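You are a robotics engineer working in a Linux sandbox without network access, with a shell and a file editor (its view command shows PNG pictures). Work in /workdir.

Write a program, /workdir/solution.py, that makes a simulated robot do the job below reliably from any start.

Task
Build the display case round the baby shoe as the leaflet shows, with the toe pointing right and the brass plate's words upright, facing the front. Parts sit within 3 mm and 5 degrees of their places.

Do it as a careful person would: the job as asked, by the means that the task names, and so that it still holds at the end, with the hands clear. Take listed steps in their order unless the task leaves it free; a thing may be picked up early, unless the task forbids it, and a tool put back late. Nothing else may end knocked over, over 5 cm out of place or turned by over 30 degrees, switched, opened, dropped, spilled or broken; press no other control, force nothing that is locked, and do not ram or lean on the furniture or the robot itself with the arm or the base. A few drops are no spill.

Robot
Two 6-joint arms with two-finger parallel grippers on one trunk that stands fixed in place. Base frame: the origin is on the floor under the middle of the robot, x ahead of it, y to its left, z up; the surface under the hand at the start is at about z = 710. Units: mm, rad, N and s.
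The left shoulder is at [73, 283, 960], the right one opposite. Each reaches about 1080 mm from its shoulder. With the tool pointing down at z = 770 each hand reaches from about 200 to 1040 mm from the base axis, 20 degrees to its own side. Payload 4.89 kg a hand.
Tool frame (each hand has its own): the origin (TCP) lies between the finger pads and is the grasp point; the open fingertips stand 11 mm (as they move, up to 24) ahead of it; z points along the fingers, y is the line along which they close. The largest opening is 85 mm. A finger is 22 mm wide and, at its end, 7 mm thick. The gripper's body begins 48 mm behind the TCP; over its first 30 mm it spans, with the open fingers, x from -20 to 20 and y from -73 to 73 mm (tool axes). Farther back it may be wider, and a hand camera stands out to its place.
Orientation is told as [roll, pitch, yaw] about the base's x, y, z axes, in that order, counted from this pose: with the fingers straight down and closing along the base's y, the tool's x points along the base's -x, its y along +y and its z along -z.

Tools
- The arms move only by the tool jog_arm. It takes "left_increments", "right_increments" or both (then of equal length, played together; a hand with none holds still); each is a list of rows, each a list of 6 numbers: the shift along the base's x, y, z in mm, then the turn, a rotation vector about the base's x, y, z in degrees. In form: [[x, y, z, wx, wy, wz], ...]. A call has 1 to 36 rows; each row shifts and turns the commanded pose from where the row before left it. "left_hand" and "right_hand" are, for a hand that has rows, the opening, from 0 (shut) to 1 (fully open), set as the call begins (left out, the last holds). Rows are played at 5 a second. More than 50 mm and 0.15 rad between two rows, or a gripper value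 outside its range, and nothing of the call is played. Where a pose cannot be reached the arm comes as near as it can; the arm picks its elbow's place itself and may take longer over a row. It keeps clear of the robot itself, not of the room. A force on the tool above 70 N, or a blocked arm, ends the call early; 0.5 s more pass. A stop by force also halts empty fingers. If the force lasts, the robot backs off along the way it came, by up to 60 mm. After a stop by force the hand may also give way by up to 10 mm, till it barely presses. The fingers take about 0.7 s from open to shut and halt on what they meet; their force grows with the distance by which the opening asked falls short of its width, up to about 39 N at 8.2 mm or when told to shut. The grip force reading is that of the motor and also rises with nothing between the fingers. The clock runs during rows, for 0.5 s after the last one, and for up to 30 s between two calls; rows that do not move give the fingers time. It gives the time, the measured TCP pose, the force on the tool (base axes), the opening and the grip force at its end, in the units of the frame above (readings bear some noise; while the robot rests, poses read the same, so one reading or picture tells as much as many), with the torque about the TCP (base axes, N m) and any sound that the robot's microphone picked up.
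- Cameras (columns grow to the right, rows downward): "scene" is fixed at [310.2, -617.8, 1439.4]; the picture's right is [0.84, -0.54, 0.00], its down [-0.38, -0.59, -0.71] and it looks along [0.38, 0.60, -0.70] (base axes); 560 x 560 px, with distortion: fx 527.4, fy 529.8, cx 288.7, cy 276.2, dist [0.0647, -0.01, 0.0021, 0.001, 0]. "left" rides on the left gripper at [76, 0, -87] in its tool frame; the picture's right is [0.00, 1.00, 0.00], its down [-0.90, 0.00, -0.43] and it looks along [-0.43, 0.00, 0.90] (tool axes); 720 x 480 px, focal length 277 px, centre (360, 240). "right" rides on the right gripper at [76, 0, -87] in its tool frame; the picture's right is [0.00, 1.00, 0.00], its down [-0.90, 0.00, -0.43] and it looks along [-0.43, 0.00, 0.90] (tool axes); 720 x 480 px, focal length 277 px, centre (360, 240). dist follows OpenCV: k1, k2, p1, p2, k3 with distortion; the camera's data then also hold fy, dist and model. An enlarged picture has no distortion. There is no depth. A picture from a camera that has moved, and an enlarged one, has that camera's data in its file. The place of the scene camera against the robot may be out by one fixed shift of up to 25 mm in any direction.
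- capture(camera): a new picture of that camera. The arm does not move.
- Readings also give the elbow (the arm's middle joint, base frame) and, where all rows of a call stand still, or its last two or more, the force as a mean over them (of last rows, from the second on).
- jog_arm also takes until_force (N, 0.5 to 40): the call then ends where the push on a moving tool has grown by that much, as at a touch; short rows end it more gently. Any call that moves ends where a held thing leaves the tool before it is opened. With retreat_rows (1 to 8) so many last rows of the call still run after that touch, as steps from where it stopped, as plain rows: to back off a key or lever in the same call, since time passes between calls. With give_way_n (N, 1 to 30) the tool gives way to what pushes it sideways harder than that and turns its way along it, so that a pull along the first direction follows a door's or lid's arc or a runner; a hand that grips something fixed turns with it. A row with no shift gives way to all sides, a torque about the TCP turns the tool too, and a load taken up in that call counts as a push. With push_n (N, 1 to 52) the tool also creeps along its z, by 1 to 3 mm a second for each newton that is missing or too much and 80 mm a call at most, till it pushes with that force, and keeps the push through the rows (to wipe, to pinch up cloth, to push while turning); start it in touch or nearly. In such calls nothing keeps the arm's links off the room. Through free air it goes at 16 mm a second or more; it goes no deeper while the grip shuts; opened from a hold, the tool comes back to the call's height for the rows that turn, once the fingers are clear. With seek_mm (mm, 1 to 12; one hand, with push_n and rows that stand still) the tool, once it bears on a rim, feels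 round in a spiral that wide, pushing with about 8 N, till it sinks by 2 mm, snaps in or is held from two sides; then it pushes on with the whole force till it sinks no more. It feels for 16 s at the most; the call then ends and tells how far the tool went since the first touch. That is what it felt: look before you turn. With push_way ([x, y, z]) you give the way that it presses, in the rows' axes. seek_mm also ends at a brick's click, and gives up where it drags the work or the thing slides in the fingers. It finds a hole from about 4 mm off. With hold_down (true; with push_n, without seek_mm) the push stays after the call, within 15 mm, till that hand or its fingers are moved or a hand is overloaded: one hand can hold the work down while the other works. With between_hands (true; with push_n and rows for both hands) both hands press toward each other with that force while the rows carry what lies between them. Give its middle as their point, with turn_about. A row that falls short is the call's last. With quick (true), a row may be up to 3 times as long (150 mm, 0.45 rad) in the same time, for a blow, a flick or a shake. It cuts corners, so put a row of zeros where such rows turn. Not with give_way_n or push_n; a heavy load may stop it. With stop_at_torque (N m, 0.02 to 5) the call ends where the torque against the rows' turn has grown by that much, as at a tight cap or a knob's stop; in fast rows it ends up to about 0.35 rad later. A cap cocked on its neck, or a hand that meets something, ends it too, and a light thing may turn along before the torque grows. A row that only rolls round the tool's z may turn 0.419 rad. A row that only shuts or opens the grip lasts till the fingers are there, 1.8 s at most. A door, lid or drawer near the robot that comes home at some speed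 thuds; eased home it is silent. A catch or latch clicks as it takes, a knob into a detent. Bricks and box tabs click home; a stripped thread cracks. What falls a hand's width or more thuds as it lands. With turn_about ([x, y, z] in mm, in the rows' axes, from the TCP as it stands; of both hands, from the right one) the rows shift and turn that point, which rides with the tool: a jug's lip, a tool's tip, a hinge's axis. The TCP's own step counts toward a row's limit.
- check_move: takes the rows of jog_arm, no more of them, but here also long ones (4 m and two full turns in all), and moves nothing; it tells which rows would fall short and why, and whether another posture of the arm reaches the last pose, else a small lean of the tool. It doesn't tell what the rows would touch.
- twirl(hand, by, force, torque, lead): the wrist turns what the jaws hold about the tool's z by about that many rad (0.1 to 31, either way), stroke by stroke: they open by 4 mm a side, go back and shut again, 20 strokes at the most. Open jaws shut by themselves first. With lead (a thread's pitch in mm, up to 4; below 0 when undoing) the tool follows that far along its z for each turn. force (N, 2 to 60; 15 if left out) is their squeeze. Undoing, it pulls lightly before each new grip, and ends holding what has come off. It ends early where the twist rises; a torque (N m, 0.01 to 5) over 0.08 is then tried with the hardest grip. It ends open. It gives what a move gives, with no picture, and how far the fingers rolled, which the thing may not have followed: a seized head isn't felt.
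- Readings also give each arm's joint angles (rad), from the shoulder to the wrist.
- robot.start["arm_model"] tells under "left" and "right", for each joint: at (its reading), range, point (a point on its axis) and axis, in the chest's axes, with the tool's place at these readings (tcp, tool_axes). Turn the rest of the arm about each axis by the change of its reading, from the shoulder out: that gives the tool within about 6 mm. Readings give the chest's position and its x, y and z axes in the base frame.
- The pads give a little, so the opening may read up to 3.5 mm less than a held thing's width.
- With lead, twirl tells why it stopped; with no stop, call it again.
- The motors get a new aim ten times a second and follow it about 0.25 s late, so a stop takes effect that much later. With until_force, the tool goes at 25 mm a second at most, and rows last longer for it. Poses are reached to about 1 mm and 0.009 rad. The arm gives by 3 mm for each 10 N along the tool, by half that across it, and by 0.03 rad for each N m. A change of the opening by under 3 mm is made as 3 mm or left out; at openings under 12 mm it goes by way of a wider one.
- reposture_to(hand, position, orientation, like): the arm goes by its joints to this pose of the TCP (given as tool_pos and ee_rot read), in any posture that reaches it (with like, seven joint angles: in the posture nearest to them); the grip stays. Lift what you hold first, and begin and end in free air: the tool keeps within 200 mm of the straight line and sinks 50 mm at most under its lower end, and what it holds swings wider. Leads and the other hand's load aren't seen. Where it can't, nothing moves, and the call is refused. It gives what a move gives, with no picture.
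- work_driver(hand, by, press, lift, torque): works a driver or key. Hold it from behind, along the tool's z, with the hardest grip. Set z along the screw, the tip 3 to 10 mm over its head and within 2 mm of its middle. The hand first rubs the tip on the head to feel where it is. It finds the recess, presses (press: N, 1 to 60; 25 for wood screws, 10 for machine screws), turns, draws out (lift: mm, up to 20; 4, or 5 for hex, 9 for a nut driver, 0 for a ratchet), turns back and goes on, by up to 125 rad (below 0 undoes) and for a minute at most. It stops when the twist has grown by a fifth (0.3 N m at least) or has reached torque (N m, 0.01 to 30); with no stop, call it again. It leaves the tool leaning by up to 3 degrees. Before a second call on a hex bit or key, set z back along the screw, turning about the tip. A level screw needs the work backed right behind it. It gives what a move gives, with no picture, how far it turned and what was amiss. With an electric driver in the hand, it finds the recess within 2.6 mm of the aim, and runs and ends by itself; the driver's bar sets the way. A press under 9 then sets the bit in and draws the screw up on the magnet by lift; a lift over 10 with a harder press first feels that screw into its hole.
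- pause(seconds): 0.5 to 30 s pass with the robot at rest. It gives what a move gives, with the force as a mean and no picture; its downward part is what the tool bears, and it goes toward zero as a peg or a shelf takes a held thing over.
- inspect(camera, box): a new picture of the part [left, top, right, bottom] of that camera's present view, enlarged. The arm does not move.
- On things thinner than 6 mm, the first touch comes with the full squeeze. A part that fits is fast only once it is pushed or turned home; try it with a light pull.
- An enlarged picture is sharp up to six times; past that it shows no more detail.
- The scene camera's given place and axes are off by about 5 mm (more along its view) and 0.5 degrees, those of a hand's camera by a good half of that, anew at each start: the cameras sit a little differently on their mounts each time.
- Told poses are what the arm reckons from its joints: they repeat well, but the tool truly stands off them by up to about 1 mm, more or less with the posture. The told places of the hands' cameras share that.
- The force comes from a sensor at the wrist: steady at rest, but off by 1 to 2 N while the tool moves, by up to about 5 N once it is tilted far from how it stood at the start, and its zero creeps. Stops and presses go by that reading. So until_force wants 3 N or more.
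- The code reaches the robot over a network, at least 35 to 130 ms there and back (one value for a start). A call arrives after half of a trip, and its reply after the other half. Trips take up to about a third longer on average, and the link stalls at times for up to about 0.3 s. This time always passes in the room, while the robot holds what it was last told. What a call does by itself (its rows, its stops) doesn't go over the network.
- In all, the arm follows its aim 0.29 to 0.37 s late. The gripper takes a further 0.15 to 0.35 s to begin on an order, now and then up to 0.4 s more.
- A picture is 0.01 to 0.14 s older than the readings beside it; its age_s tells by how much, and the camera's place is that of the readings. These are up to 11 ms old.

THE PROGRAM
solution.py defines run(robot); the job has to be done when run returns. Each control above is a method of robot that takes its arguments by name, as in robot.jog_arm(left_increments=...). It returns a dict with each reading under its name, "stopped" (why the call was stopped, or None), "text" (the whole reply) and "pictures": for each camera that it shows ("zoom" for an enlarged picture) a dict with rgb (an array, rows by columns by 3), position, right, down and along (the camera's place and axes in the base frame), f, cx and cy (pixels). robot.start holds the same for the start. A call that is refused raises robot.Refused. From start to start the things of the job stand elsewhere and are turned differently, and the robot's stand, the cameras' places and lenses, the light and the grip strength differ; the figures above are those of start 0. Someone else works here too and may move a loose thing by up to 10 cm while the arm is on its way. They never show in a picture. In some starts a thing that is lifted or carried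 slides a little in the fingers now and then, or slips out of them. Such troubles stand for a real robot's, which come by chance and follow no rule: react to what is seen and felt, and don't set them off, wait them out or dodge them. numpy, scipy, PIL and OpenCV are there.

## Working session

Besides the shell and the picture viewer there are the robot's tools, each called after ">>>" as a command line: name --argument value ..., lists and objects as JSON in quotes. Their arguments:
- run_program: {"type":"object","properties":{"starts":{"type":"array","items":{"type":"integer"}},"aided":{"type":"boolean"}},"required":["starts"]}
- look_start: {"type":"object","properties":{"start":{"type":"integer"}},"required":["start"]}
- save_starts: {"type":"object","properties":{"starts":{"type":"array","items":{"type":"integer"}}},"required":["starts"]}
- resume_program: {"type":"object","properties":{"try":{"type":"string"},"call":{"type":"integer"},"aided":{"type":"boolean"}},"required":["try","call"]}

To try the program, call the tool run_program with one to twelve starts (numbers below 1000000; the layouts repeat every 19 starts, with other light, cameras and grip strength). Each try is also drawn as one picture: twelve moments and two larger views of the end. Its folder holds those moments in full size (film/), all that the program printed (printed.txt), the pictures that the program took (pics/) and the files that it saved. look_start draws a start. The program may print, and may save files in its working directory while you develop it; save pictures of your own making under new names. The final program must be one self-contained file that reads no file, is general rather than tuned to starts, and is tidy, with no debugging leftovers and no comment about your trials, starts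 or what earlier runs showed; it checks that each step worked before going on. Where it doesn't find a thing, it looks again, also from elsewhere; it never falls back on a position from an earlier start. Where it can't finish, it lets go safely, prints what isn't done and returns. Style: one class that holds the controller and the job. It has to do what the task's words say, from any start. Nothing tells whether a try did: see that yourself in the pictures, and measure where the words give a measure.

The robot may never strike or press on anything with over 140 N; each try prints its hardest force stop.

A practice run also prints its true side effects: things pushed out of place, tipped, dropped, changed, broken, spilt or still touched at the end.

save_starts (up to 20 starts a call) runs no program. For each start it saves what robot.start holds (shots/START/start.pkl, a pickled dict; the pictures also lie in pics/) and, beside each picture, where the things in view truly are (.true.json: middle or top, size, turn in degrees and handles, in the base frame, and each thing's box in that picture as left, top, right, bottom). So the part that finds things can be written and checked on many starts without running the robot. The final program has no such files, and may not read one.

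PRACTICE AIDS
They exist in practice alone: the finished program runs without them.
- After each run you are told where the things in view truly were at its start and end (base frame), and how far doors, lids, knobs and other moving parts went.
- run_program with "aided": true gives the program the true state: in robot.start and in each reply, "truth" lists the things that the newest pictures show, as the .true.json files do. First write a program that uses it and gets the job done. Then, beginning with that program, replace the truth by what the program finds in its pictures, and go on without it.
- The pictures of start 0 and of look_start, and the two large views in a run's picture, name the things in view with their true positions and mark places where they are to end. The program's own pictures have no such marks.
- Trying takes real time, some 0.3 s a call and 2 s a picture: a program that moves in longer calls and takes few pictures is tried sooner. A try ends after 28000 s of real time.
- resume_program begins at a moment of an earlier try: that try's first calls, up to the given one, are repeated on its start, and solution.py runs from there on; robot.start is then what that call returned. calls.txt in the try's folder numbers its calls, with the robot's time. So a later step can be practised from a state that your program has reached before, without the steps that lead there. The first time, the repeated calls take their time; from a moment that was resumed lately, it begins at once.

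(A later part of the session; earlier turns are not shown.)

```bash
cd /workdir && cat src/60_build.py; cat dev/mk.sh dev/log.py dev/rs.sh dev/ov.py
```

```text
    # ------------------------------------------------------------ planning

    def room(self, bodies, *apart):
        """The least gap between the bodies and the table or any known thing."""
        obstacles = [(frame(), np.array([solid(3000, 3000, 0, TABLE_HEIGHT)]))]
        obstacles += [(item.pose, item.kind.bounds) for item in self.known(*apart)]
        return min(gap(body, obstacle) for body in bodies for obstacle in obstacles)

    @staticmethod
    def approach_opening(part):
        return part.kind.width + (26 if part.kind.entry == 0 else 14)

    def can_work(self, hand, part, pose, grip):
        """Whether the hand reaches the part at this pose, and also when it lifts it over the others."""
        lifted = shifted(pose @ grip, [0, 0, max(0, self.plinth.pose[2, 3] + POST_HEIGHT + 10 - pose[2, 3])])
        return self.in_reach(hand, pose @ grip) and self.in_reach(hand, raised(lifted, SAFE_HEIGHT))

    def plan(self, part):
        """Chooses the hand, the grip and the part's turn in its seat, by reach and by room for the fingers."""
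        options = []
        for hand, (rank, grip), turn, spin in product(SIDE, part.kind.grips, part.kind.turns, part.kind.turns):
            start, end = part.pose @ frame(yaw=turn), self.plinth.pose @ part.place @ frame(yaw=spin)
            if self.can_work(hand, part, start, grip) and self.can_work(hand, part, end, grip):
                twist = sum(abs(SIDE[hand] * yaw_of(pose @ grip) + 25) for pose in (start, end))
                cost = rank + twist / 100 + 3 * (SIDE[hand] * start[1, 3] < 0)
                options.append((cost, Plan(hand, frame(yaw=turn) @ grip, spin - turn)))
        best, most = None, -np.inf
        for _, plan in sorted(options, key=lambda option: option[0]):
            ends = (part.pose, self.plinth.pose @ part.place @ frame(yaw=plan.spin))
            bodies = [(shifted(pose @ plan.grip, [0, 0, lift]), hand_solids(opening)) for pose in ends
                      for lift, opening in ((0, part.kind.width), (0, self.approach_opening(part)),
                                            (30, self.approach_opening(part)))]
            room = self.room(bodies, part)
            if room > most:
                best, most = plan, room
            if most > 1.5:
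                break
        return best if most > -2 else None

    # ------------------------------------------------------------ picking

    def pick(self, part, plan):
        """Takes the part, looking at it from above and once more from close by."""
        hand, grip = plan.hand, plan.grip
        self.travel(hand, part.pose @ grip)
        self.set_jaws(hand, self.approach_opening(part))
        for slack in (6.0, 3.0):
            if not self.recognise(hand, part, part.pose, slack):
                self.find(part)
                raise RuntimeError("it was not where it had been")
            top = corners_of(part.pose, part.kind.bounds)[:, 2].max()
            if not self.steer(hand, raised(part.pose @ grip, top + 33), pace=5, until_force=6):
                raise RuntimeError("something was in the way above it")
        if not self.steer(hand, part.pose @ grip, pace=3, until_force=5):
            raise RuntimeError("the fingers met something")
        self.set_jaws(hand, 0)
        self.held = SimpleNamespace(part=part, hand=hand, pose=inv(self.read_pose(hand)) @ part.pose)
        if not -6 < self.opening(hand) - part.kind.width < (12 if part.kind.entry == 0 else 2):
            raise RuntimeError("the jaws did not close on it")
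        middle = apply(self.held.pose, apply(grip, [0, 0, -12]))
        self.held.pose = shifted(self.held.pose, [0, -middle[1], 0])

    def carry(self, seat):
        """Carries the held part to just over its seat, as low as the things in between allow."""
        part, hand = self.held.part, self.held.hand
        start, end = self.aim[hand], shifted(seat, [0, 0, part.kind.entry + 10]) @ inv(self.held.pose)
        for height in np.arange(max(start[2, 3] + 20, end[2, 3]), 1000, 5):
            path = [raised(start, height), *between(raised(start, height), raised(end, height), 25)]
            bodies = [body for pose in path
                      for body in ((pose, hand_solids(self.opening(hand))), (pose @ self.held.pose, part.kind.bounds))]
            if self.room(bodies, part) > 9:
                break
        if not (self.shift(hand, [0, 0, 20], pace=4) and self.move(hand, path[0], path[-1], pace=25)
                and self.move(hand, end, pace=20)):
            raise RuntimeError("the way to its place was cut short")

    # ------------------------------------------------------------ placing

    def measure_held(self, view):
        """Finds how the part sits in the fingers. It may have slid or swung in the plane of the pads."""
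        part, held = self.held.part, self.held
        hand_pose = view.pose @ inv(self.mount(held.hand))
        guess, pivot = hand_pose @ held.pose, inv(held.pose) @ frame((0, 0, -12))
        shape, others = part.kind.shape, self.screens(part)
        loose = 0.05 if part.kind.entry == 0 or part is self.parts[-1] else 0.005
        sigmas = np.array([4, 0.3 + 20 * loose, 4, loose, 0.1, loose])
        fits = []
        for shift, turn in ((2.5, 0.025), (12, 0.2)):
            spans = {0: (shift, shift / 12), 2: (shift, shift / 12), 4: (turn, turn / 12)}
            spans.update({1: (1, 0.5)} if loose < 0.01 else {5: (0.08, 0.02)})
            fits.append(refine([view], shape, sweep([view], shape, guess, pivot, spans, others), pivot, sigmas, others, guess))
        fit = fits[1] if fits[1].support > fits[0].support + 0.05 else fits[0]
        if not self.convincing(view, part, fit, others):
            return False
        part.pose, held.pose = fit.pose, inv(hand_pose) @ fit.pose
        return True

    def line_up(self, spin):
        """Measures the held part and the plinth from one spot, and gives the seat once the part hangs over it."""
        part, hand = self.held.part, self.held.hand
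        for _ in range(4):
            part.pose = self.read_pose(hand) @ self.held.pose
            if not self.measure_held(self.look(hand, corners_of(part.pose, part.kind.bounds, 8))):
                raise RuntimeError("it is not seen in the fingers")
            if not self.recognise(hand, self.plinth, self.plinth.pose, 3.0):
                raise RuntimeError("the plinth is not where it was")
            seat = self.plinth.pose @ part.place @ frame(yaw=spin)
            hover = shifted(seat, [0, 0, part.kind.entry + 10])
            miss = delta_of(inv(hover) @ part.pose)
            if norm(miss[:3]) < 3 and norm(miss[3:]) < 0.015:
                return seat
            if not self.steer(hand, hover @ inv(self.held.pose), self.held.pose[:3, 3], pace=4, until_force=6):
                raise RuntimeError("it met something over its place")
        raise RuntimeError("it does not come to rest in the fingers")

    def guide(self, pose, pace, force=5.0):
        """Brings the held part to a pose, stopping at a touch."""
        return self.steer(self.held.hand, pose @ inv(self.held.pose), self.held.pose[:3, 3], pace=pace, until_force=force)

    def held_miss(self, seat):
        return apply(inv(seat) @ self.read_pose(self.held.hand), self.held.pose[:3, 3])

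    def hover_at(self, pose):
        """Brings the held part to a pose in free air, from above, as exactly as the arm can."""
        for _ in range(3):
            if not self.guide(pose, 3):
                return False
            if norm(self.held_miss(pose)[:2]) < 0.45:
                break
            self.shift(self.held.hand, [0, 0, 4], pace=4)
        return True

    def thread_pane(self, seat):
        """Starts a pane in its grooves: one corner first, then against that post, then the other corner."""
        half = self.held.part.kind.bounds[0, 1, 1]
        side = np.sign(apply(inv(self.held.pose) @ self.mount(self.held.hand), [0, 0, 0])[1])
        lean = frame(roll=-side * np.degrees(2.6 / half)) @ frame((0, -side * half, 0))
        if not self.hover_at(seat @ frame((0, side * (half - 1.5), POST_HEIGHT + 3)) @ lean):
            return False
        hand, outward = self.held.hand, side * seat[:3, 1]
        return (self.shift(hand, [0, 0, -6.5], pace=1, until_force=4)
                and self.shift(hand, 2.8 * outward, pace=1, until_force=4)
                and self.shift(hand, [0, 0, -6], pace=1, until_force=4)
                and self.guide(shifted(seat, [0, 0, POST_HEIGHT - 11]), 1.5))

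    def insert(self, seat):
        """Lowers the held part till it is felt to rest; tells whether that was in its seat."""
        hand, entry = self.held.hand, self.held.part.kind.entry
        if entry == POST_HEIGHT:
            entered = self.thread_pane(seat) and self.shift(hand, [0, 0, 5 - self.held_miss(seat)[2]], pace=4, until_force=7)
        else:
            entered = self.hover_at(shifted(seat, [0, 0, entry + 3]))
        if entered:
            self.shift(hand, [0, 0, -3.5 - self.held_miss(seat)[2]], pace=0.8, until_force=5)
        return self.held_miss(seat)[2] < 1.5

    def put(self, spin):
        part, hand = self.held.part, self.held.hand
        self.carry(self.plinth.pose @ part.place @ frame(yaw=spin))
        for _ in range(4):
            seat = self.line_up(spin)
            if self.insert(seat):
                part.pose = seat
                self.let_go()
                return
            self.shift(hand, [0, 0, part.kind.entry + 10 - self.held_miss(seat)[2]], pace=4)
        raise RuntimeError("it does not go into its place")

    def let_go(self):
        part, hand = self.held.part, self.held.hand
        self.set_jaws(hand, self.approach_opening(part))
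        self.held = None
        self.shift(hand, [0, 0, 45], pace=8)
        self.cross(hand, raised(self.aim[hand], SAFE_HEIGHT))

    def in_place(self, part, shift=1.8, turn=3.0):
        """Whether the part, as last seen, is within so many mm and degrees of its place."""
        middle = corners_of(np.eye(4), part.kind.bounds).mean(0)
        misses = [inv(self.plinth.pose @ part.place @ frame(yaw=spin)) @ part.pose for spin in part.kind.turns]
        return any(norm(apply(miss, middle) - middle) < shift and np.degrees(norm(delta_of(miss)[3:])) < turn
                   for miss in misses)

    def check(self, hand, part):
        """Looks whether the part that was let go sits in its place."""
        self.set_jaws(hand, FULL_OPENING)
        if not (self.recognise(hand, self.plinth, self.plinth.pose, 3.0) and self.recognise(hand, part, part.pose, 3.0)):
            raise RuntimeError("it is not seen in its place")
        part.fitted = self.in_place(part)
        if not part.fitted:
            raise RuntimeError("it sits off its place")

    def install(self, part):
        plan = self.plan(part)
        if plan is None:
            raise RuntimeError("no grip reaches it")
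        self.pick(part, plan)
        self.put(plan.spin)
        self.check(plan.hand, part)

    # ------------------------------------------------------------ moving the plinth

    def pull_plinth(self):
        """Draws the plinth nearer by its slot, as far as the hands need to reach all places on it."""
        def all_in_reach(plinth):
            return all(any(self.can_work("left" if part.pose[1, 3] > 0 else "right", part,
                                         shifted(plinth, [5, 0, 0]) @ part.place @ frame(yaw=spin), grip)
                           for (rank, grip), spin in product(part.kind.grips, part.kind.turns) if rank == 0)
                       for part in self.parts)

        distance = next((d for d in range(0, 200, 10) if all_in_reach(self.plinth.pose @ frame((-d, 0, 0)))), 200)
        if distance == 0:
            return
        hand = min(SIDE, key=lambda h: self.stretch(h, self.plinth.pose @ frame((SLOT_X, 0, 26), -90 * SIDE[h])))
        grip = frame((SLOT_X, 0, 26.5), -90 * SIDE[hand])
        self.travel(hand, self.plinth.pose @ grip)
        self.set_jaws(hand, 26)
        if not self.recognise(hand, self.plinth, self.plinth.pose):
            raise RuntimeError("the plinth is not where it was")
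        self.steer(hand, shifted(self.plinth.pose @ grip, [0, 0, 25]), pace=20)
        if not self.steer(hand, self.plinth.pose @ grip, pace=3, until_force=6):
            raise RuntimeError("the fingers met something at the slot")
        self.set_jaws(hand, 0)
        before = self.read_pose(hand)
        self.shift(hand, -distance * self.plinth.pose[:3, 0], pace=5, until_force=35)
        self.set_jaws(hand, 26)
        self.settle_plinth(shifted(self.plinth.pose, (self.read_pose(hand) - before)[:3, 3] * [1, 1, 0]))
        self.cross(hand, raised(self.aim[hand], SAFE_HEIGHT))
        if not self.recognise(hand, self.plinth, self.plinth.pose):
            self.find(self.plinth)

    def build(self):
        self.survey()
        self.pull_plinth()
        for part in self.parts:
            self.install(part)
        for hand in SIDE:
            self.park(hand)


def run(robot):
    CaseBuilder(robot).build()
#!/bin/bash
cd /workdir; cat src/*.py > dev/final.py; cat dev/final.py dev/log.py "$@" > solution.py; python -m py_compile solution.py && wc -l dev/final.py


import pickle, traceback, time as _time
from PIL import Image
np.set_printoptions(suppress=True,linewidth=220,precision=2)
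_L=open('log.txt','w'); _n=[0]
def L(*a): print(*a,file=_L,flush=True)
def P(p): return '[%.1f %.1f %.1f | y%.1f t%.1f]'%(*p[:3,3],yaw_of(p),tilt_of(p))
def D(p): return delta_of(p)*[1,1,1,57.3,57.3,57.3]
_conv=CaseBuilder.convincing
def conv(self,view,item,fit,others):
    ok=_conv(self,view,item,fit,others); _n[0]+=1; sh=item.kind.shape
    L(f'  #{_n[0]} {"ok " if ok else "BAD"} {item.name} s={fit.support:.2f} n={fit.count} p={paint_match(view,sh,fit.pose,others):.2f}',P(fit.pose), '' if item.pose is None else D(inv(item.pose)@fit.pose))
    pickle.dump((cv2.imencode('.jpg',np.clip(view.image+.5,0,255).astype(np.uint8),[1,97])[1],*view[1:],item.name,fit.pose,item.pose,others,None if self.held is None else self.held.pose),open(f'v{_n[0]:03d}.pkl','wb'))
    return ok
CaseBuilder.convincing=conv
_play=CaseBuilder.play
def play(self,hand,rows,**o):
    r=_play(self,hand,rows,**o); g=self.reading
    if not r or 'until_force' in o or any('hand' in k for k in o) or 'push_n' in o:
        L(f'    c{_c[0]} t={g["time_s"]:.0f} {hand[0]} d={np.sum(rows,0)[:3]} at',P(self.read_pose(hand)),'F',g[hand+'_contact_force'],'w',g[hand+'_grip_width'],*[f'{k}={v:.2f}' for k,v in o.items() if 'hand' in k],('STOP '+str(g['stopped']).replace('the force on the tool changed by as much as was asked','touch').replace('stopped in ','')[:130]) if not r else '')
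    if 'sound' in g['text'] or 'heard' in g['text']: L('    SOUND',[l for l in g['text'].split('\n') if 'sound' in l or 'heard' in l])
    return r
CaseBuilder.play=play
def trace(name,fmt=lambda self,a,r:''):
    f=getattr(CaseBuilder,name)
    def g(self,*a,**k):
        L(f'> {name}',*[x.name if hasattr(x,'name') else x for x in a if isinstance(x,(str,SimpleNamespace))],f'c{_c[0]}')
        try: r=f(self,*a,**k)
        except RuntimeError as e: L(f'! {name}: {e}'); raise
        s=fmt(self,a,r)
        if s: L(f'< {name}',s)
        return r
    setattr(CaseBuilder,name,g)
for n in ('install','find','pull_plinth','line_up','recover','draw_board','return_board','return_plinth'):
    if hasattr(CaseBuilder,n): trace(n)
trace('calibrate',lambda s,a,r:f'{D(s.lens_offset[a[0]])} {P(s.plinth.pose)}')
trace('insert',lambda s,a,r:f'{r} {s.held_miss(a[0])}')
trace('check',lambda s,a,r:f'{a[1].name} {min((D(inv(s.plinth.pose@a[1].place@frame(yaw=t))@a[1].pose) for t in a[1].kind.turns),key=norm)}')
_c=[0]
_inst=CaseBuilder.install
def snapshot(self):
    st={k:v for k,v in vars(self).items() if k not in('robot','reading','lens','plinth','board','parts','held') and not callable(v)}
    pickle.dump(dict(st=st,lens={h:{k:self.lens[h][k] for k in('f','cx','cy')} for h in SIDE},things=[{k:v for k,v in vars(t).items() if k!='kind'} for t in (self.plinth,self.board,*self.parts)],
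        start={k:self.robot.start[k] for k in('chest position','arm_model')},call=_c[0]),open(f'state{_c[0]}.pkl','wb'))
def inst(self,part): snapshot(self); return _inst(self,part)
CaseBuilder.install=inst
def revive(robot,blob):
    import base64; S=pickle.loads(base64.b64decode(blob)); b=CaseBuilder.__new__(CaseBuilder); b.robot=Count(robot); b.reading=robot.start
    b.robot.start={**robot.start,**S['start']}; vars(b).update(S['st']); b.lens={h:{**S['lens'][h],'rgb':np.zeros((480,720,3))} for h in SIDE}
    b.plinth,b.board,b.parts,b.held=make_plinth(),make_board(),make_parts(),None; _c[0]=S['call']
    for t,d in zip((b.plinth,b.board,*b.parts),S['things']): vars(t).update(d)
    return b
_T=[]
def TR(name): return [(t['centre'],t['yaw']+90,t['tilt']) for t in _T if t['name']==name]
class Count:
    def __init__(s,r): s.r=r; s.start=r.start; s.Refused=r.Refused
    def __getattr__(s,n):
        def f(**k):
            _c[0]+=1; r=getattr(s.r,n)(**k)
            if 'truth' in r and r['truth']: _T[:]=r['truth']['things'] if isinstance(r['truth'],dict) else r['truth']
            return r
        return f
_run=run
def run(robot):
    t=_time.time()
    try: _run(Count(robot))
    except Exception: L(traceback.format_exc()); print(traceback.format_exc()[-150:])
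    L('real',_time.time()-t)
#!/bin/bash
# rs.sh rundir call snippet : builds solution.py that revives the state and calls body(b)
cd /workdir; { echo; echo "_BLOB='$(base64 -w0 runs/$1/state$2.pkl)'"; cat $3; cat <<'F'
def run(robot):
    t=_time.time()
    try: body(revive(robot,_BLOB))
    except Exception: L(traceback.format_exc()); print(traceback.format_exc()[-150:])
    L('real',_time.time()-t)
F
} > dev/_rs.py; dev/mk.sh dev/_rs.py
"""ov.py rundir n n n ... : overlays"""
from core import *
ITEMS={t.name:t for t in [make_plinth(),make_board(),*make_parts()]}
def ld(run,n):
    jpg,pose,f,c,sc,name,fit,prev,others,held=pickle.load(open(f'{run}/v{int(n):03d}.pkl','rb'))
    return View(cv2.imdecode(jpg,1).astype(np.float32),pose,f,c,sc),name,fit,prev,others,held
if __name__=='__main__':
    import os
    run=sys.argv[1] if '/' in sys.argv[1] else glob.glob(f'/workdir/runs/{sys.argv[1]}')[0]; ims=[]
    for n in sys.argv[2:]:
        v,name,fit,prev,others,held=ld(run,n.rstrip('r'))
        im=draw(v,[] if n.endswith('r') else [(ITEMS[name].kind.shape,fit,others)],1,1.25); cv2.putText(im,f'{n} {name}',(5,20),0,.7,(255,255,0),2); ims.append(im)
    if len(ims)>4: ims=[cv2.resize(i,None,fx=.7,fy=.7,interpolation=cv2.INTER_AREA) for i in ims]
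    show(ims,3 if len(ims)>4 else min(2,len(ims)))
```

View /workdir/dev/leaf4.png

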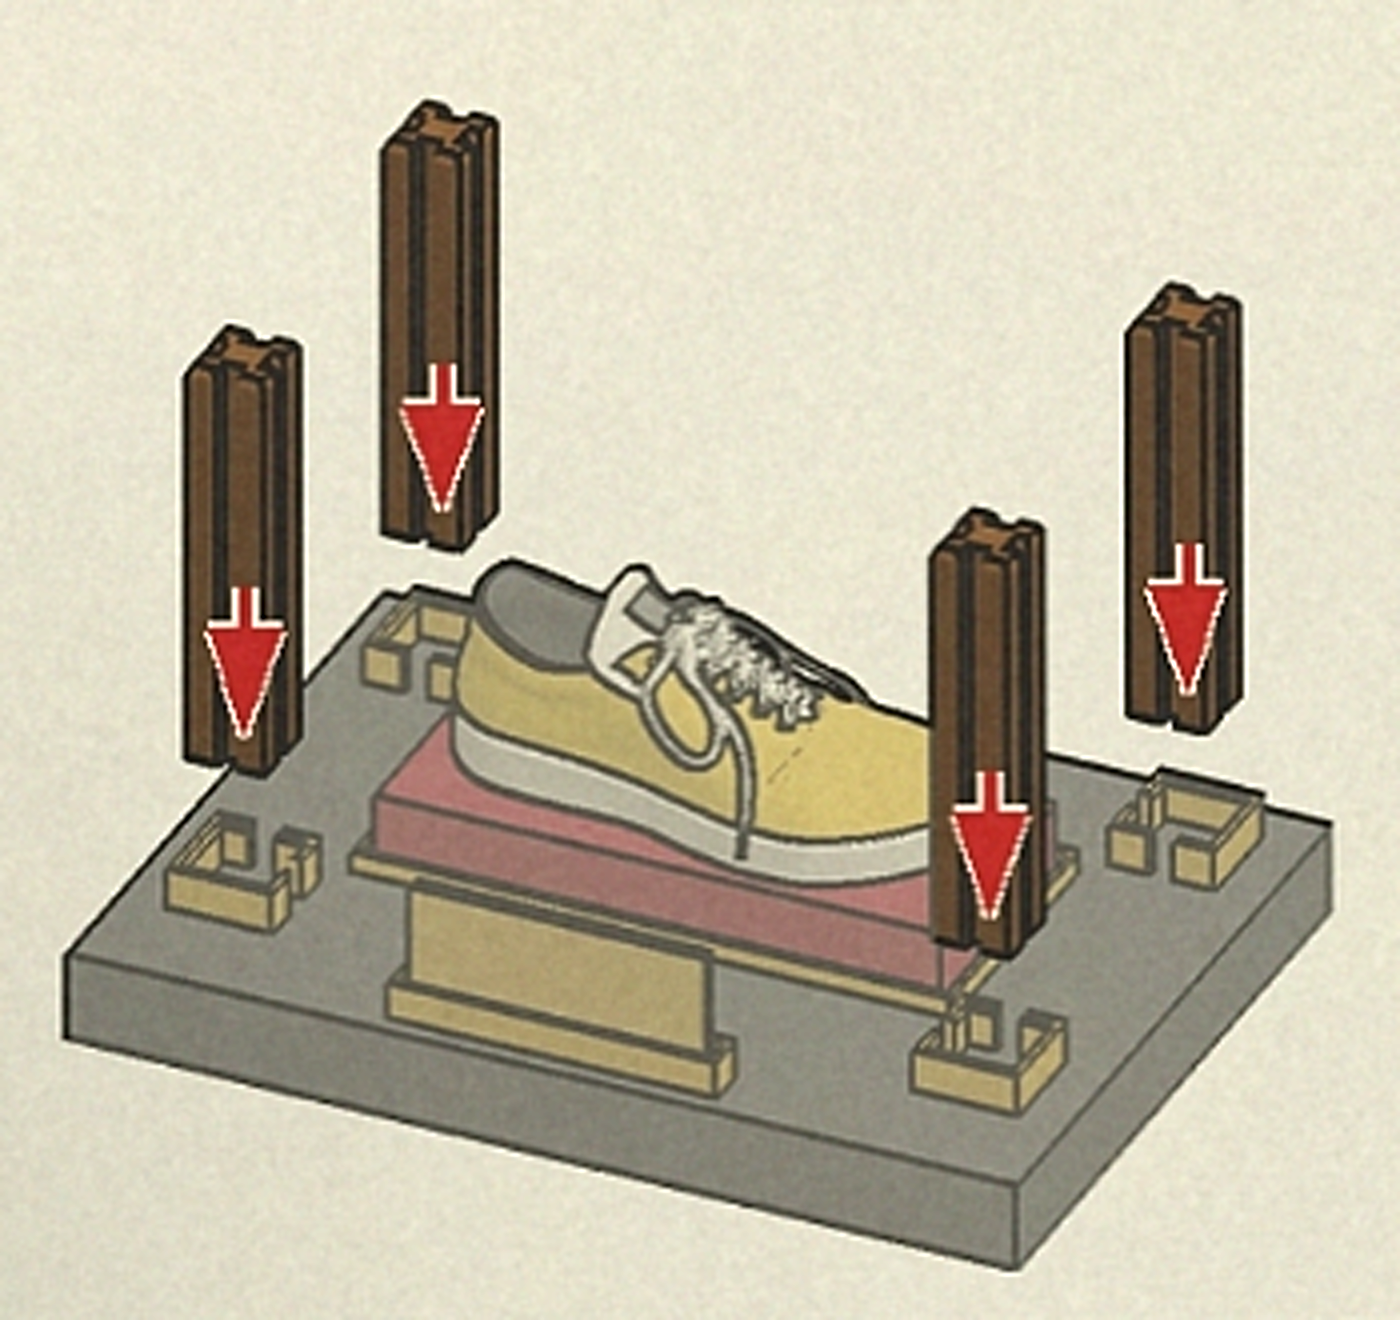

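View /workdir/start0/pics/000_scene.png

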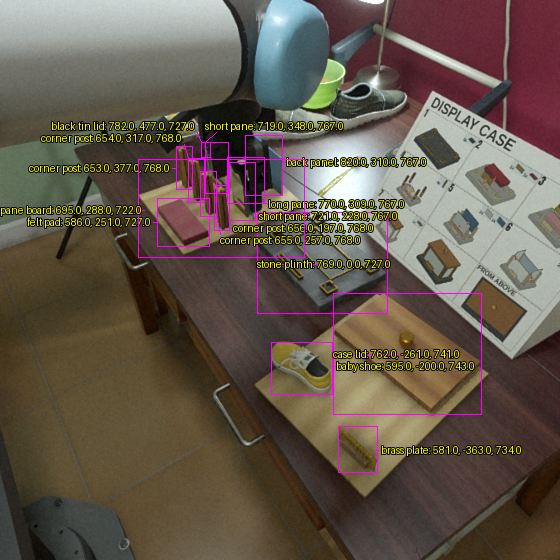

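```bash
cd /workdir && cat runs/010_start0/log.txt | cut -c1-220; cat dev/core.py; cat dev/d7.py; ls runs/010_start0 | head -50
```

```text
> find plinth c0
    c3 t=7 r d=[0. 0. 0.] at [751.5 -0.2 1097.1 | y0.0 t0.1] F [-0.4, -0.4, -0.1] w 85.2 right_hand=1.00 
  #1 ok  plinth s=0.99 n=1138 p=0.98 [779.6 -1.0 734.4 | y0.7 t0.2] 
> calibrate right c5
  #2 ok  plinth s=0.98 n=1124 p=0.98 [778.9 -1.7 735.6 | y0.7 t0.3] [-0.73 -0.6   1.24 -0.05  0.09  0.01]
  #3 ok  plinth s=0.99 n=1134 p=0.97 [779.9 -1.6 734.6 | y0.7 t0.2] [ 0.32 -0.55  0.26  0.03  0.06  0.  ]
  #4 ok  plinth s=0.98 n=1133 p=0.98 [780.3 1.5 734.3 | y0.7 t0.2] [ 0.71  2.52 -0.07 -0.01  0.04  0.01]
  #5 ok  plinth s=0.99 n=1138 p=0.97 [778.4 3.6 734.7 | y0.7 t0.2] [-1.16  4.63  0.3  -0.11  0.02  0.02]
  #6 ok  plinth s=0.96 n=1119 p=0.97 [778.7 2.6 736.1 | y0.8 t0.1] [-0.81  3.62  1.7  -0.07 -0.03  0.02]
  #7 ok  plinth s=0.99 n=1131 p=0.98 [779.7 0.4 735.8 | y0.8 t0.2] [ 0.1   1.45  1.41 -0.08  0.02  0.02]
< calibrate [ 2.82 -4.58 -0.45 -0.18 -0.21  0.1 ] [776.4 0.3 733.2 | y0.5 t0.0]
  #8 ok  lid s=0.93 n=200 p=0.97 [766.5 -261.9 714.4 | y9.5 t0.1] 
  #9 ok  baby shoe s=0.93 n=198 p=0.86 [593.8 -199.7 718.7 | y-167.4 t0.1] 
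  #10 ok  brass plate s=0.70 n=114 p=0.48 [584.3 -365.7 714.0 | y10.0 t0.0] [-1.78 -2.41 -0.08  0.    0.05  0.49]
> calibrate left c23
  #11 ok  plinth s=0.94 n=1124 p=0.96 [774.3 -0.1 730.9 | y0.6 t0.3] [-2.14 -0.39 -2.27 -0.2   0.15  0.09]
  #12 ok  plinth s=0.99 n=1134 p=0.93 [772.8 0.2 732.3 | y0.7 t0.2] [-3.63 -0.02 -0.86 -0.13  0.15  0.19]
  #13 ok  plinth s=0.88 n=1131 p=0.92 [774.6 2.6 732.3 | y0.7 t0.1] [-1.79  2.36 -0.88 -0.01  0.1   0.19]
  #14 ok  plinth s=0.92 n=1138 p=0.91 [777.5 3.3 732.0 | y0.7 t0.1] [ 1.05  3.01 -1.14  0.09  0.1   0.2 ]
  #15 ok  plinth s=0.88 n=1121 p=0.91 [777.0 2.0 730.8 | y0.6 t0.2] [ 0.56  1.75 -2.41  0.06  0.18  0.08]
  #16 ok  plinth s=0.92 n=1133 p=0.96 [775.4 1.5 730.6 | y0.6 t0.2] [-1.02  1.24 -2.51 -0.11  0.18  0.09]
< calibrate [-1.51  3.77 -0.69 -0.16  0.1   0.24] [776.8 -0.6 734.6 | y0.5 t0.0]
  #17 ok  pane board s=0.78 n=192 p=0.82 [695.5 286.8 716.8 | y0.9 t0.1] 
  #18 ok  felt pad s=0.97 n=180 p=0.88 [586.0 249.6 714.8 | y0.9 t0.2] [ 0.01 -0.44 -1.94 -0.03 -0.15 -0.01]
  #19 ok  back right post s=0.97 n=306 p=0.91 [657.0 195.9 717.5 | y0.9 t0.2] [ 0.18 -0.3   0.65  0.01 -0.11  0.01]
  #20 ok  back left post s=0.98 n=306 p=0.86 [655.9 256.2 718.1 | y0.8 t0.2] [-0.04  0.01  1.26  0.09 -0.12 -0.12]
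  #21 ok  front right post s=0.97 n=306 p=0.82 [655.1 316.2 717.7 | y0.7 t0.2] [ 0.12  0.09  0.91  0.1  -0.09 -0.16]
  #22 ok  front left post s=0.96 n=306 p=0.87 [654.3 376.5 717.3 | y0.8 t0.1] [ 0.25  0.38  0.5   0.11 -0.06 -0.11]
  #23 ok  long pane s=0.76 n=368 p=0.99 [771.4 307.0 717.0 | y0.9 t0.2] [ 1.26 -0.91  0.09 -0.01 -0.19 -0.03]
  #24 ok  back panel s=0.85 n=239 p=0.74 [820.4 308.6 717.7 | y0.9 t0.1] [ 0.28 -0.08  0.78  0.09 -0.08  0.01]
  #25 ok  right pane s=0.86 n=260 p=0.99 [720.1 227.6 718.3 | y1.1 t0.4] [-1.3   0.49  1.38  0.09  0.47  0.24]
  #26 ok  left pane s=0.74 n=268 p=0.99 [718.9 346.8 718.3 | y1.0 t0.2] [-0.67 -0.33  1.5   0.21  0.18  0.14]
> pull_plinth c48
> install felt pad c48
    c50 t=70 l d=[0. 0. 0.] at [587.5 225.7 890.6 | y-89.3 t0.4] F [0.0, -0.3, 0.2] w 72.4 left_hand=0.85 
  #27 ok  felt pad s=1.00 n=126 p=0.82 [585.5 249.8 716.4 | y0.6 t0.2] [-0.56  0.16  1.62  0.08  0.01 -0.26]
    c52 t=76 l d=[  -1.87    0.06 -123.03] at [585.2 226.1 768.1 | y-89.3 t0.4] F [0.1, 0.0, 0.1] w 72.4 
  #28 ok  felt pad s=0.94 n=107 p=0.78 [585.2 249.9 717.0 | y0.7 t0.2] [-0.22  0.1   0.61  0.04 -0.    0.11]
    c54 t=78 l d=[ 0.25 -0.26  0.12] at [585.2 226.1 768.2 | y-89.3 t0.4] F [0.2, 0.2, 0.1] w 72.4 
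    c55 t=80 l d=[  0.25  -0.26 -24.18] at [585.2 225.9 744.0 | y-89.3 t0.4] F [0.4, -0.5, 0.7] w 72.4 
    c56 t=83 l d=[0. 0. 0.] at [585.1 225.9 744.0 | y-89.3 t0.4] F [0.5, -0.2, 0.5] w 58.0 left_hand=0.00 
> line_up c59
  #29 ok  felt pad s=0.98 n=83 p=0.81 [777.7 0.7 750.4 | y0.7 t0.4] [ 0.17  0.58  0.27  0.37  0.1  -0.03]
  #30 ok  plinth s=0.97 n=261 p=0.90 [776.7 -0.6 734.6 | y0.6 t0.0] [-0.1   0.05 -0.02  0.02  0.    0.02]
> insert c61
    c62 t=95 l d=[-0.72 -0.76 -7.5 ] at [777.2 -24.5 769.8 | y-89.8 t0.4] F [0.0, -0.2, -0.4] w 58.0 
    c63 t=99 l d=[  0.     0.   -11.72] at [777.1 -24.9 760.3 | y-89.7 t0.3] F [0.0, 0.0, -0.2] w 58.0 STOP stopped in row 17 (left hand): the force on the tool changed by as much as was asked; the commanded pose now l
< insert True [ 0.24 -0.1  -1.16]
    c64 t=101 l d=[0. 0. 0.] at [777.1 -25.0 760.3 | y-89.7 t0.3] F [0.2, 0.0, 0.0] w 72.1 left_hand=0.85 
> check left felt pad c66
    c67 t=107 l d=[0. 0. 0.] at [777.0 -24.9 889.7 | y-89.7 t0.3] F [0.0, -0.4, -0.3] w 84.8 left_hand=1.00 
  #31 ok  plinth s=0.92 n=836 p=0.93 [776.6 -0.8 734.5 | y0.5 t0.0] [-0.14 -0.21 -0.13 -0.02 -0.02 -0.03]
  #32 ok  felt pad s=1.00 n=126 p=0.84 [776.9 -0.6 735.1 | y0.3 t0.2] [ 0.15  0.03  0.53  0.13 -0.01 -0.29]
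< check felt pad [ 0.28  0.24  0.66  0.15  0.02 -0.25]
> install brass plate c69
    c72 t=120 r d=[0. 0. 0.] at [583.9 -366.1 889.4 | y99.9 t0.1] F [-0.1, -0.5, -0.2] w 17.2 right_hand=0.20 
  #33 ok  brass plate s=1.00 n=115 p=0.50 [579.9 -362.0 715.0 | y9.9 t0.1] [-3.73  4.39  0.94 -0.02  0.18 -0.01]
    c74 t=125 r d=[  -3.93    4.11 -109.43] at [579.1 -362.0 779.2 | y99.9 t0.1] F [0.1, -0.3, 0.2] w 17.2 
  #34 ok  brass plate s=1.00 n=115 p=0.29 [580.0 -362.3 715.9 | y9.7 t0.1] [ 0.05 -0.33  0.95  0.01 -0.01 -0.25]
    c76 t=127 r d=[ 0.98 -0.31  1.72] at [580.0 -362.4 781.5 | y99.9 t0.1] F [0.1, -0.4, -0.1] w 17.2 
    c77 t=130 r d=[  0.08   0.09 -23.09] at [580.3 -362.1 757.9 | y99.9 t0.1] F [-0.2, 0.0, 0.3] w 17.2 
    c78 t=132 r d=[0. 0. 0.] at [580.3 -362.1 757.9 | y99.9 t0.1] F [0.0, 0.3, 0.2] w 2.7 right_hand=0.00 
> line_up c81
  #35 ok  brass plate s=1.00 n=57 p=0.59 [696.5 -3.3 753.8 | y0.8 t0.4] [-0.61 -0.7   1.52  0.46  0.37  0.21]
  #36 ok  plinth s=0.99 n=562 p=0.96 [776.3 -0.1 733.6 | y0.6 t0.1] [-0.32  0.66 -0.85  0.08  0.09  0.02]
    c84 t=143 r d=[ 1.85  2.55 -0.69] at [698.9 0.1 793.2 | y90.8 t0.1] F [-0.1, -0.7, -0.4] w 2.7 
  #37 ok  brass plate s=1.00 n=74 p=0.46 [698.0 -0.7 752.5 | y0.7 t0.6] [-0.26  0.24  0.13  0.    0.19 -0.17]
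  #38 ok  plinth s=0.99 n=553 p=0.95 [776.3 -0.0 733.6 | y0.5 t0.1] [ 0.01  0.14 -0.06 -0.02  0.06 -0.02]
> insert c86
    c87 t=146 r d=[-0.08  0.29 -6.47] at [699.1 0.5 786.8 | y90.8 t0.6] F [0.2, -0.5, -0.3] w 2.7 
    c88 t=150 r d=[  0.     0.   -15.58] at [698.8 0.6 774.0 | y90.8 t0.6] F [0.4, -0.1, 0.7] w 2.7 STOP stopped in row 22 (right hand): the force on the tool changed by as much as was asked; the commanded pose now 
< insert True [-0.01  0.19 -0.72]
    c89 t=152 r d=[0. 0. 0.] at [698.8 0.6 774.0 | y90.8 t0.6] F [0.2, -0.1, 0.0] w 16.8 right_hand=0.20 
> check right brass plate c91
    c92 t=159 r d=[0. 0. 0.] at [698.6 0.8 890.2 | y90.8 t0.6] F [-0.2, -0.2, -0.5] w 85.2 right_hand=1.00 
  #39 ok  plinth s=0.96 n=733 p=0.97 [776.5 0.1 733.4 | y0.6 t0.1] [ 0.19  0.09 -0.22 -0.02 -0.05  0.02]
  #40 ok  brass plate s=1.00 n=83 p=0.42 [698.6 -0.6 733.2 | y0.5 t0.1] [ 0.34  0.14 -0.51 -0.04 -0.06 -0.08]
< check brass plate [ 0.15  0.08 -0.23 -0.02 -0.01 -0.1 ]
> install baby shoe c94
    c96 t=168 r d=[0. 0. 0.] at [598.0 -213.1 889.6 | y-77.2 t0.4] F [-0.2, -0.5, -0.1] w 62.4 right_hand=0.73 
  #41 ok  baby shoe s=0.84 n=233 p=0.87 [594.2 -199.4 717.8 | y-167.2 t0.2] [-0.41 -0.15 -0.98  0.03  0.08  0.19]
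    c98 t=173 r d=[  0.89  -0.61 -88.65] at [597.7 -213.4 801.2 | y-77.2 t0.4] F [0.0, -0.5, 0.4] w 62.4 
  #42 ok  baby shoe s=0.80 n=189 p=0.91 [594.4 -199.4 717.9 | y-167.3 t0.2] [-0.15  0.    0.17  0.   -0.08 -0.16]
    c100 t=175 r d=[ 1.34 -0.29 -0.11] at [598.6 -214.1 801.3 | y-77.2 t0.4] F [0.3, -0.7, 0.3] w 62.4 
    c101 t=179 r d=[  0.44   0.41 -52.33] at [599.0 -213.4 749.0 | y-77.2 t0.4] F [0.3, -0.4, -0.1] w 62.4 
    c102 t=182 r d=[0. 0. 0.] at [599.6 -213.1 750.4 | y-77.2 t0.7] F [1.9, 0.4, 2.8] w 32.5 right_hand=0.00 
> line_up c105
  #43 ok  baby shoe s=0.89 n=80 p=0.76 [774.8 5.9 755.0 | y-2.6 t11.3] [ 0.12  3.54 -6.35 10.67 -0.67 -3.1 ]
  #44 ok  plinth s=0.98 n=370 p=0.89 [776.5 -0.2 733.2 | y0.5 t0.1] [ 0.06 -0.25 -0.13 -0.02 -0.02 -0.03]
    c108 t=194 r d=[1.67 1.3  3.88] at [775.6 17.6 797.8 | y94.0 t11.3] F [0.4, -0.1, -0.9] w 32.5 
  #45 ok  baby shoe s=0.90 n=107 p=0.78 [777.4 -0.9 763.4 | y1.1 t1.3] [ 0.18 -0.3   1.66 -0.72 -0.35  0.37]
  #46 ok  plinth s=0.95 n=394 p=0.98 [776.7 -0.2 733.3 | y0.5 t0.1] [ 0.16 -0.07  0.12 -0.01 -0.    0.02]
    c111 t=197 r d=[-0.26 -0.22 -1.37] at [775.4 17.5 796.6 | y93.4 t9.9] F [0.1, 0.1, -0.9] w 32.5 
  #47 ok  baby shoe s=0.93 n=102 p=0.77 [776.7 -0.2 761.5 | y0.9 t0.5] [-0.26 -0.19  0.09 -0.36  0.62  0.38]
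  #48 ok  plinth s=0.98 n=369 p=0.98 [776.3 -0.0 733.2 | y0.6 t0.1] [-0.38  0.23 -0.18  0.01  0.01  0.01]
> insert c113
    c114 t=200 r d=[-0.52 -0.1  -7.4 ] at [774.4 17.5 789.6 | y92.9 t9.5] F [-0.8, 0.2, 1.1] w 32.5 
    c116 t=203 r d=[ 0.5   0.09 -4.14] at [775.3 16.7 789.4 | y92.9 t9.5] F [-0.8, 0.5, 0.3] w 32.5 
    c118 t=206 r d=[-0.4   0.49 -3.14] at [774.8 17.9 789.5 | y92.9 t9.5] F [-0.2, 0.3, 0.1] w 32.5 
    c120 t=210 r d=[  0.     0.   -10.84] at [774.9 17.9 789.4 | y92.9 t9.5] F [0.2, -0.3, 0.0] w 32.5 STOP stopped in row 10 (right hand): the force on the tool changed by as much as was asked; the commanded pose now 
< insert False [-0.1   0.61  3.14]
> line_up c121
  #49 ok  baby shoe s=0.91 n=108 p=0.79 [775.9 0.4 761.3 | y0.5 t0.7] [0.   0.05 0.14 0.38 0.1  0.05]
  #50 ok  plinth s=0.98 n=400 p=0.98 [776.5 0.0 733.3 | y0.6 t0.1] [ 0.17  0.02  0.12  0.01 -0.01  0.01]
> insert c123
    c124 t=214 r d=[ 0.57  0.01 -7.24] at [775.5 17.3 789.7 | y92.9 t10.1] F [-0.3, -0.4, 1.5] w 32.5 
    c126 t=217 r d=[-0.12  0.18 -3.57] at [774.8 17.8 789.7 | y92.9 t10.1] F [0.4, -0.9, 1.1] w 32.5 
    c128 t=220 r d=[-0.22  0.38 -4.07] at [775.2 17.5 789.9 | y92.9 t10.1] F [-0.2, -0.5, 1.0] w 32.5 
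    c129 t=222 r d=[ 0.    0.   -7.37] at [775.4 17.5 789.1 | y92.9 t9.9] F [0.3, -0.3, 0.2] w 32.8 STOP stopped in row 7 (right hand): the force on the tool changed by as much as was asked; the commanded pose now l
< insert False [ 0.05 -0.1   2.98]
> line_up c130
  #51 ok  baby shoe s=0.88 n=112 p=0.80 [776.4 0.7 761.7 | y0.2 t1.3] [-0.04 -0.14  0.32  0.7  -0.9  -0.26]
  #52 ok  plinth s=0.98 n=378 p=0.99 [776.5 -0.0 733.5 | y0.5 t0.1] [ 0.04 -0.05  0.2   0.02  0.02 -0.01]
    c133 t=226 r d=[ 0.68 -0.42 -0.2 ] at [775.5 17.4 796.0 | y93.4 t10.9] F [0.1, 0.1, -0.8] w 32.5 
  #53 ok  baby shoe s=0.91 n=112 p=0.80 [776.1 -0.6 761.8 | y0.8 t1.2] [-0.05  0.3   0.21 -0.35  0.82  0.24]
  #54 ok  plinth s=0.98 n=360 p=0.98 [776.5 0.2 733.3 | y0.5 t0.1] [-0.    0.2  -0.16  0.02 -0.   -0.02]
    c136 t=229 r d=[-0.1   0.76 -0.06] at [776.0 18.3 795.9 | y93.3 t10.3] F [-0.1, 0.2, -0.9] w 32.5 
  #55 ok  baby shoe s=0.94 n=110 p=0.76 [777.1 0.4 761.5 | y0.7 t0.5] [ 0.01  0.07  0.26  0.03 -0.62 -0.1 ]
  #56 ok  plinth s=0.99 n=377 p=0.97 [776.4 0.0 733.4 | y0.6 t0.1] [-0.06 -0.13  0.11 -0.    0.    0.03]
> insert c138
    c139 t=232 r d=[-0.52 -0.26 -6.8 ] at [775.1 18.8 789.7 | y93.0 t10.4] F [0.2, -0.7, 2.2] w 32.5 
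    c141 t=235 r d=[ 0.37 -0.5  -3.68] at [775.9 18.1 789.6 | y93.1 t10.3] F [0.3, 0.1, -0.8] w 32.5 
    c142 t=236 r d=[ 0.    0.   -6.98] at [776.0 18.0 789.2 | y93.1 t10.3] F [0.4, 0.1, 0.5] w 32.5 STOP stopped in row 5 (right hand): the force on the tool changed by as much as was asked; the commanded pose now l
< insert False [0.56 0.   3.08]
> line_up c143
  #57 ok  baby shoe s=0.89 n=109 p=0.79 [776.7 0.0 761.9 | y0.7 t0.8] [-0.18  0.    0.31  0.11  0.8   0.22]
  #58 ok  plinth s=0.98 n=378 p=0.98 [776.4 0.1 733.3 | y0.5 t0.1] [ 0.01  0.04 -0.15  0.01  0.   -0.01]
> insert c145
    c146 t=241 r d=[-0.66  0.15 -7.59] at [775.2 18.3 790.0 | y93.0 t10.6] F [0.1, -0.4, 2.1] w 32.5 
    c147 t=242 r d=[ 0.    0.   -7.85] at [775.4 18.4 789.2 | y93.0 t10.4] F [1.1, -0.1, 0.3] w 32.8 STOP stopped in row 6 (right hand): the force on the tool changed by as much as was asked; the commanded pose now l
< insert False [0.1  0.3  3.46]
! install: it does not go into its place
Traceback (most recent call last):
  File "solution.py", line 1074, in run
    try: _run(Count(robot))
         ~~~~^^^^^^^^^^^^^^
  File "solution.py", line 1025, in run
    CaseBuilder(robot).build()
    ~~~~~~~~~~~~~~~~~~~~~~~~^^
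  File "solution.py", line 1019, in build
    self.install(part)
    ~~~~~~~~~~~~^^^^^^
  File "solution.py", line 1054, in g
    try: r=f(self,*a,**k)
           ~^^^^^^^^^^^^^
  File "solution.py", line 981, in install
    self.put(plan.spin)
    ~~~~~~~~^^^^^^^^^^^
  File "solution.py", line 951, in put
    raise RuntimeError("it does not go into its place")
RuntimeError: it does not go into its place

real 247.0731008052826
import glob,sys
sys.path.insert(0,'/workdir/dev')
from util import load, Image, pickle, json
for _f in sorted(glob.glob('/workdir/src/[0-3]*.py')): exec(compile(open(_f).read(),_f,'exec'))
def mkview(pic,X=np.eye(4),screens=()):
    T=np.eye(4); T[:3,:3]=Rotation.from_matrix(np.stack([pic['right'],pic['down'],pic['along']],1)).as_matrix(); T[:3,3]=pic['position']
    return View(cv2.GaussianBlur(pic['rgb'].astype(np.float32),(0,0),0.7),T@X,pic['f'],np.array([pic['cx'],pic['cy']])-0.5,list(screens))
def draw(view,items,scale=2,gain=1.3):
    im=cv2.resize(np.clip(view.image*gain,0,255).astype(np.uint8),None,fx=scale,fy=scale,interpolation=cv2.INTER_CUBIC)
    for it in items:
        shape,pose=it[:2]; others=it[2] if len(it)>2 else ()
        s=visible(view,shape,pose,others); px,_=project(view,apply(pose,shape.points[s]))
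        for u,v in (px+0.5)*scale-0.5: cv2.circle(im,(int(round(u*8)),int(round(v*8))),9,(0,255,255),-1,cv2.LINE_AA,3)
    return im
def show(ims,cols,out='/workdir/dev/a.png'):
    h=max(i.shape[0] for i in ims); w=max(i.shape[1] for i in ims)
    M=np.zeros((h*((len(ims)+cols-1)//cols),w*cols,3),np.uint8)
    for k,i in enumerate(ims): M[k//cols*h:k//cols*h+i.shape[0],k%cols*w:k%cols*w+i.shape[1]]=i
    Image.fromarray(M).save(out)
def fitdims(build,dims,free,views,poses,sig,iters=6,gate=(3,2.5,2,1.5,1.2,1.2)):
    """joint refinement of dimensions and per-view poses"""
    dims=dict(dims); poses=list(poses)
    for g in gate:
        shape=build(**dims); A=[];b=[]
        n=len(free)+6*len(views)
        for k,(v,T) in enumerate(zip(views,poses)):
            seen=visible(v,shape,T); reach=int(2*g)+2
            st,J=edge_profiles(v,shape,T,seen,reach)
            l,m,r=st[:,:-2],st[:,1:-1],st[:,2:]
            off=(np.arange(1,4*reach)+np.clip(.5*(l-r)/np.minimum(l-2*m+r,-1e-9),-.5,.5))/2-reach
            me=((m>=l)&(m>r))*m**2/(m**2+.08**2)*np.exp(-.5*(off/g)**2)
            be=np.arange(len(me)),me.argmax(1); w=me[be]; miss=off[be]
            px=project(v,apply(T,shape.points[seen]))[0]; al=project(v,apply(T,shape.points[seen]+.5*shape.ways[seen]))[0]-px; al/=np.linalg.norm(al,axis=1,keepdims=True); ac=al[:,::-1]*[-1,1]
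            row=np.zeros((len(w),n))
            for j,f in enumerate(free):
                d=dict(dims); d[f]+=1e-6; s2=build(**d)
                if len(s2.points)!=len(shape.points): d[f]-=2e-6; s2=build(**d); sg=-1
                else: sg=1
                row[:,j]=sg*((project(v,apply(T,s2.points[seen]))[0]-px)*ac).sum(1)/1e-6
            row[:,len(free)+6*k:len(free)+6*k+6]=J
            A.append(row*w[:,None]); b.append(miss*w)
        A=np.vstack(A); b=np.concatenate(b)
        N=A.T@A+np.diag(np.r_[[0.3]*len(free),np.tile(1/np.maximum(sig,1e-6)**2,len(views))])
        x=np.linalg.solve(N,A.T@b)
        for j,f in enumerate(free): dims[f]+=x[j]
        poses=[T@nudge(x[len(free)+6*k:len(free)+6*k+6]) for k,T in enumerate(poses)]
    sd=np.sqrt(np.diag(inv(N)))
    print(' '.join(f'{f}={dims[f]:.2f}({sd[j]*.5:.2f})' for j,f in enumerate(free)))
    return dims,poses
def ldview(path):
    pose,f,c,sc=pickle.load(open(path+'.pkl','rb'))
    return View(np.array(Image.open(path+'.png').convert('RGB')).astype(np.float32),pose,f,c,sc)
def truths(i):
    from kin import truth
    D={}
    for j in (i%19,i%19+19):
        for k,v in truth(j).items():
            if len(v)>len(D.get(k,[])): D[k]=[frame([*t['centre'][:2],t['foot_top_z'][0]],t['yaw']+90) for t in v if 'foot_top_z' in t]
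    if 'pane board' not in D: D['pane board']=[D['back panel'][0]@frame([-125,-20,-8])]
    return D
RUNS={1:'/workdir/runs/008_start1',3:'/workdir/runs/009_start3',6:'/workdir/runs/009_start6',8:'/workdir/runs/009_start8',12:'/workdir/runs/009_start12'}
np.set_printoptions(suppress=True,linewidth=200,precision=2)
from ov import *
for i,r in RUNS.items():
    T=truths(i)['baby shoe'][0]; out=[]
    for k in range(4):
        v=ldview(f'{r}/shoe{k}'); sh=shoe_shape(); f=refine([v],sh,sweep([v],sh,T,np.eye(4),{0:(3,.3),1:(3,.3),2:(3,.75),5:(.05,.01)}),np.eye(4),np.array([3,3,1,.002,.002,.05]),(),T)
        out.append(f"{f.support:.2f} {np.round((delta_of(inv(T)@f.pose)*[1,1,1,57,57,57])[[0,1,2,5]],1)}")
    print(i,*out)
ims=[]
for run,n in [('011_start4',k) for k in (17,21,25,27,29,18,20,22,24,26,28)]+[('010_start0',k) for k in(41,42,43)]:
    v,name,fit,prev,others,held=ld('../runs/'+run,n); R=[]
    if held is None: prev=prev.copy(); prev[2,3]=718
    for k in ([1] if held is None else (.83,.86,.89,.93)):
        sh=shoe_shape(k); p=sweep([v],sh,prev,np.eye(4),{0:(1.5,.5),1:(2,.5),2:(3,.5),5:(.06,.015)},others)
        f=refine([v],sh,p,np.eye(4),np.array([2,2,2,.002,.002,.03] if held is None else [1,3,3,.05,.02,.03]),others,prev); R.append((f.support,k,f.pose,f.count))
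    s,k,p,c=max(R,key=lambda r:r[0]); print(n,c,'%.2f k=%.2f'%(s,k),delta_of(inv(prev)@p)*[1,1,1,57,57,57],np.array([r[0] for r in R]))
    if n in(27,20,43): ims.append(draw(v,[(shoe_shape(k),p,others)],2,1.4)[:,460:990])
show(ims,3)
calls.txt
film
film.png
log.txt
pics
printed.txt
solution.py
v001.pkl
v002.pkl
v003.pkl
v004.pkl
v005.pkl
v006.pkl
v007.pkl
v008.pkl
v009.pkl
v010.pkl
v011.pkl
v012.pkl
v013.pkl
v014.pkl
v015.pkl
v016.pkl
v017.pkl
v018.pkl
v019.pkl
v020.pkl
v021.pkl
v022.pkl
v023.pkl
v024.pkl
v025.pkl
v026.pkl
v027.pkl
v028.pkl
v029.pkl
v030.pkl
v031.pkl
v032.pkl
v033.pkl
v034.pkl
v035.pkl
v036.pkl
v037.pkl
v038.pkl
v039.pkl
v040.pkl
v041.pkl
v042.pkl
v043.pkl
```

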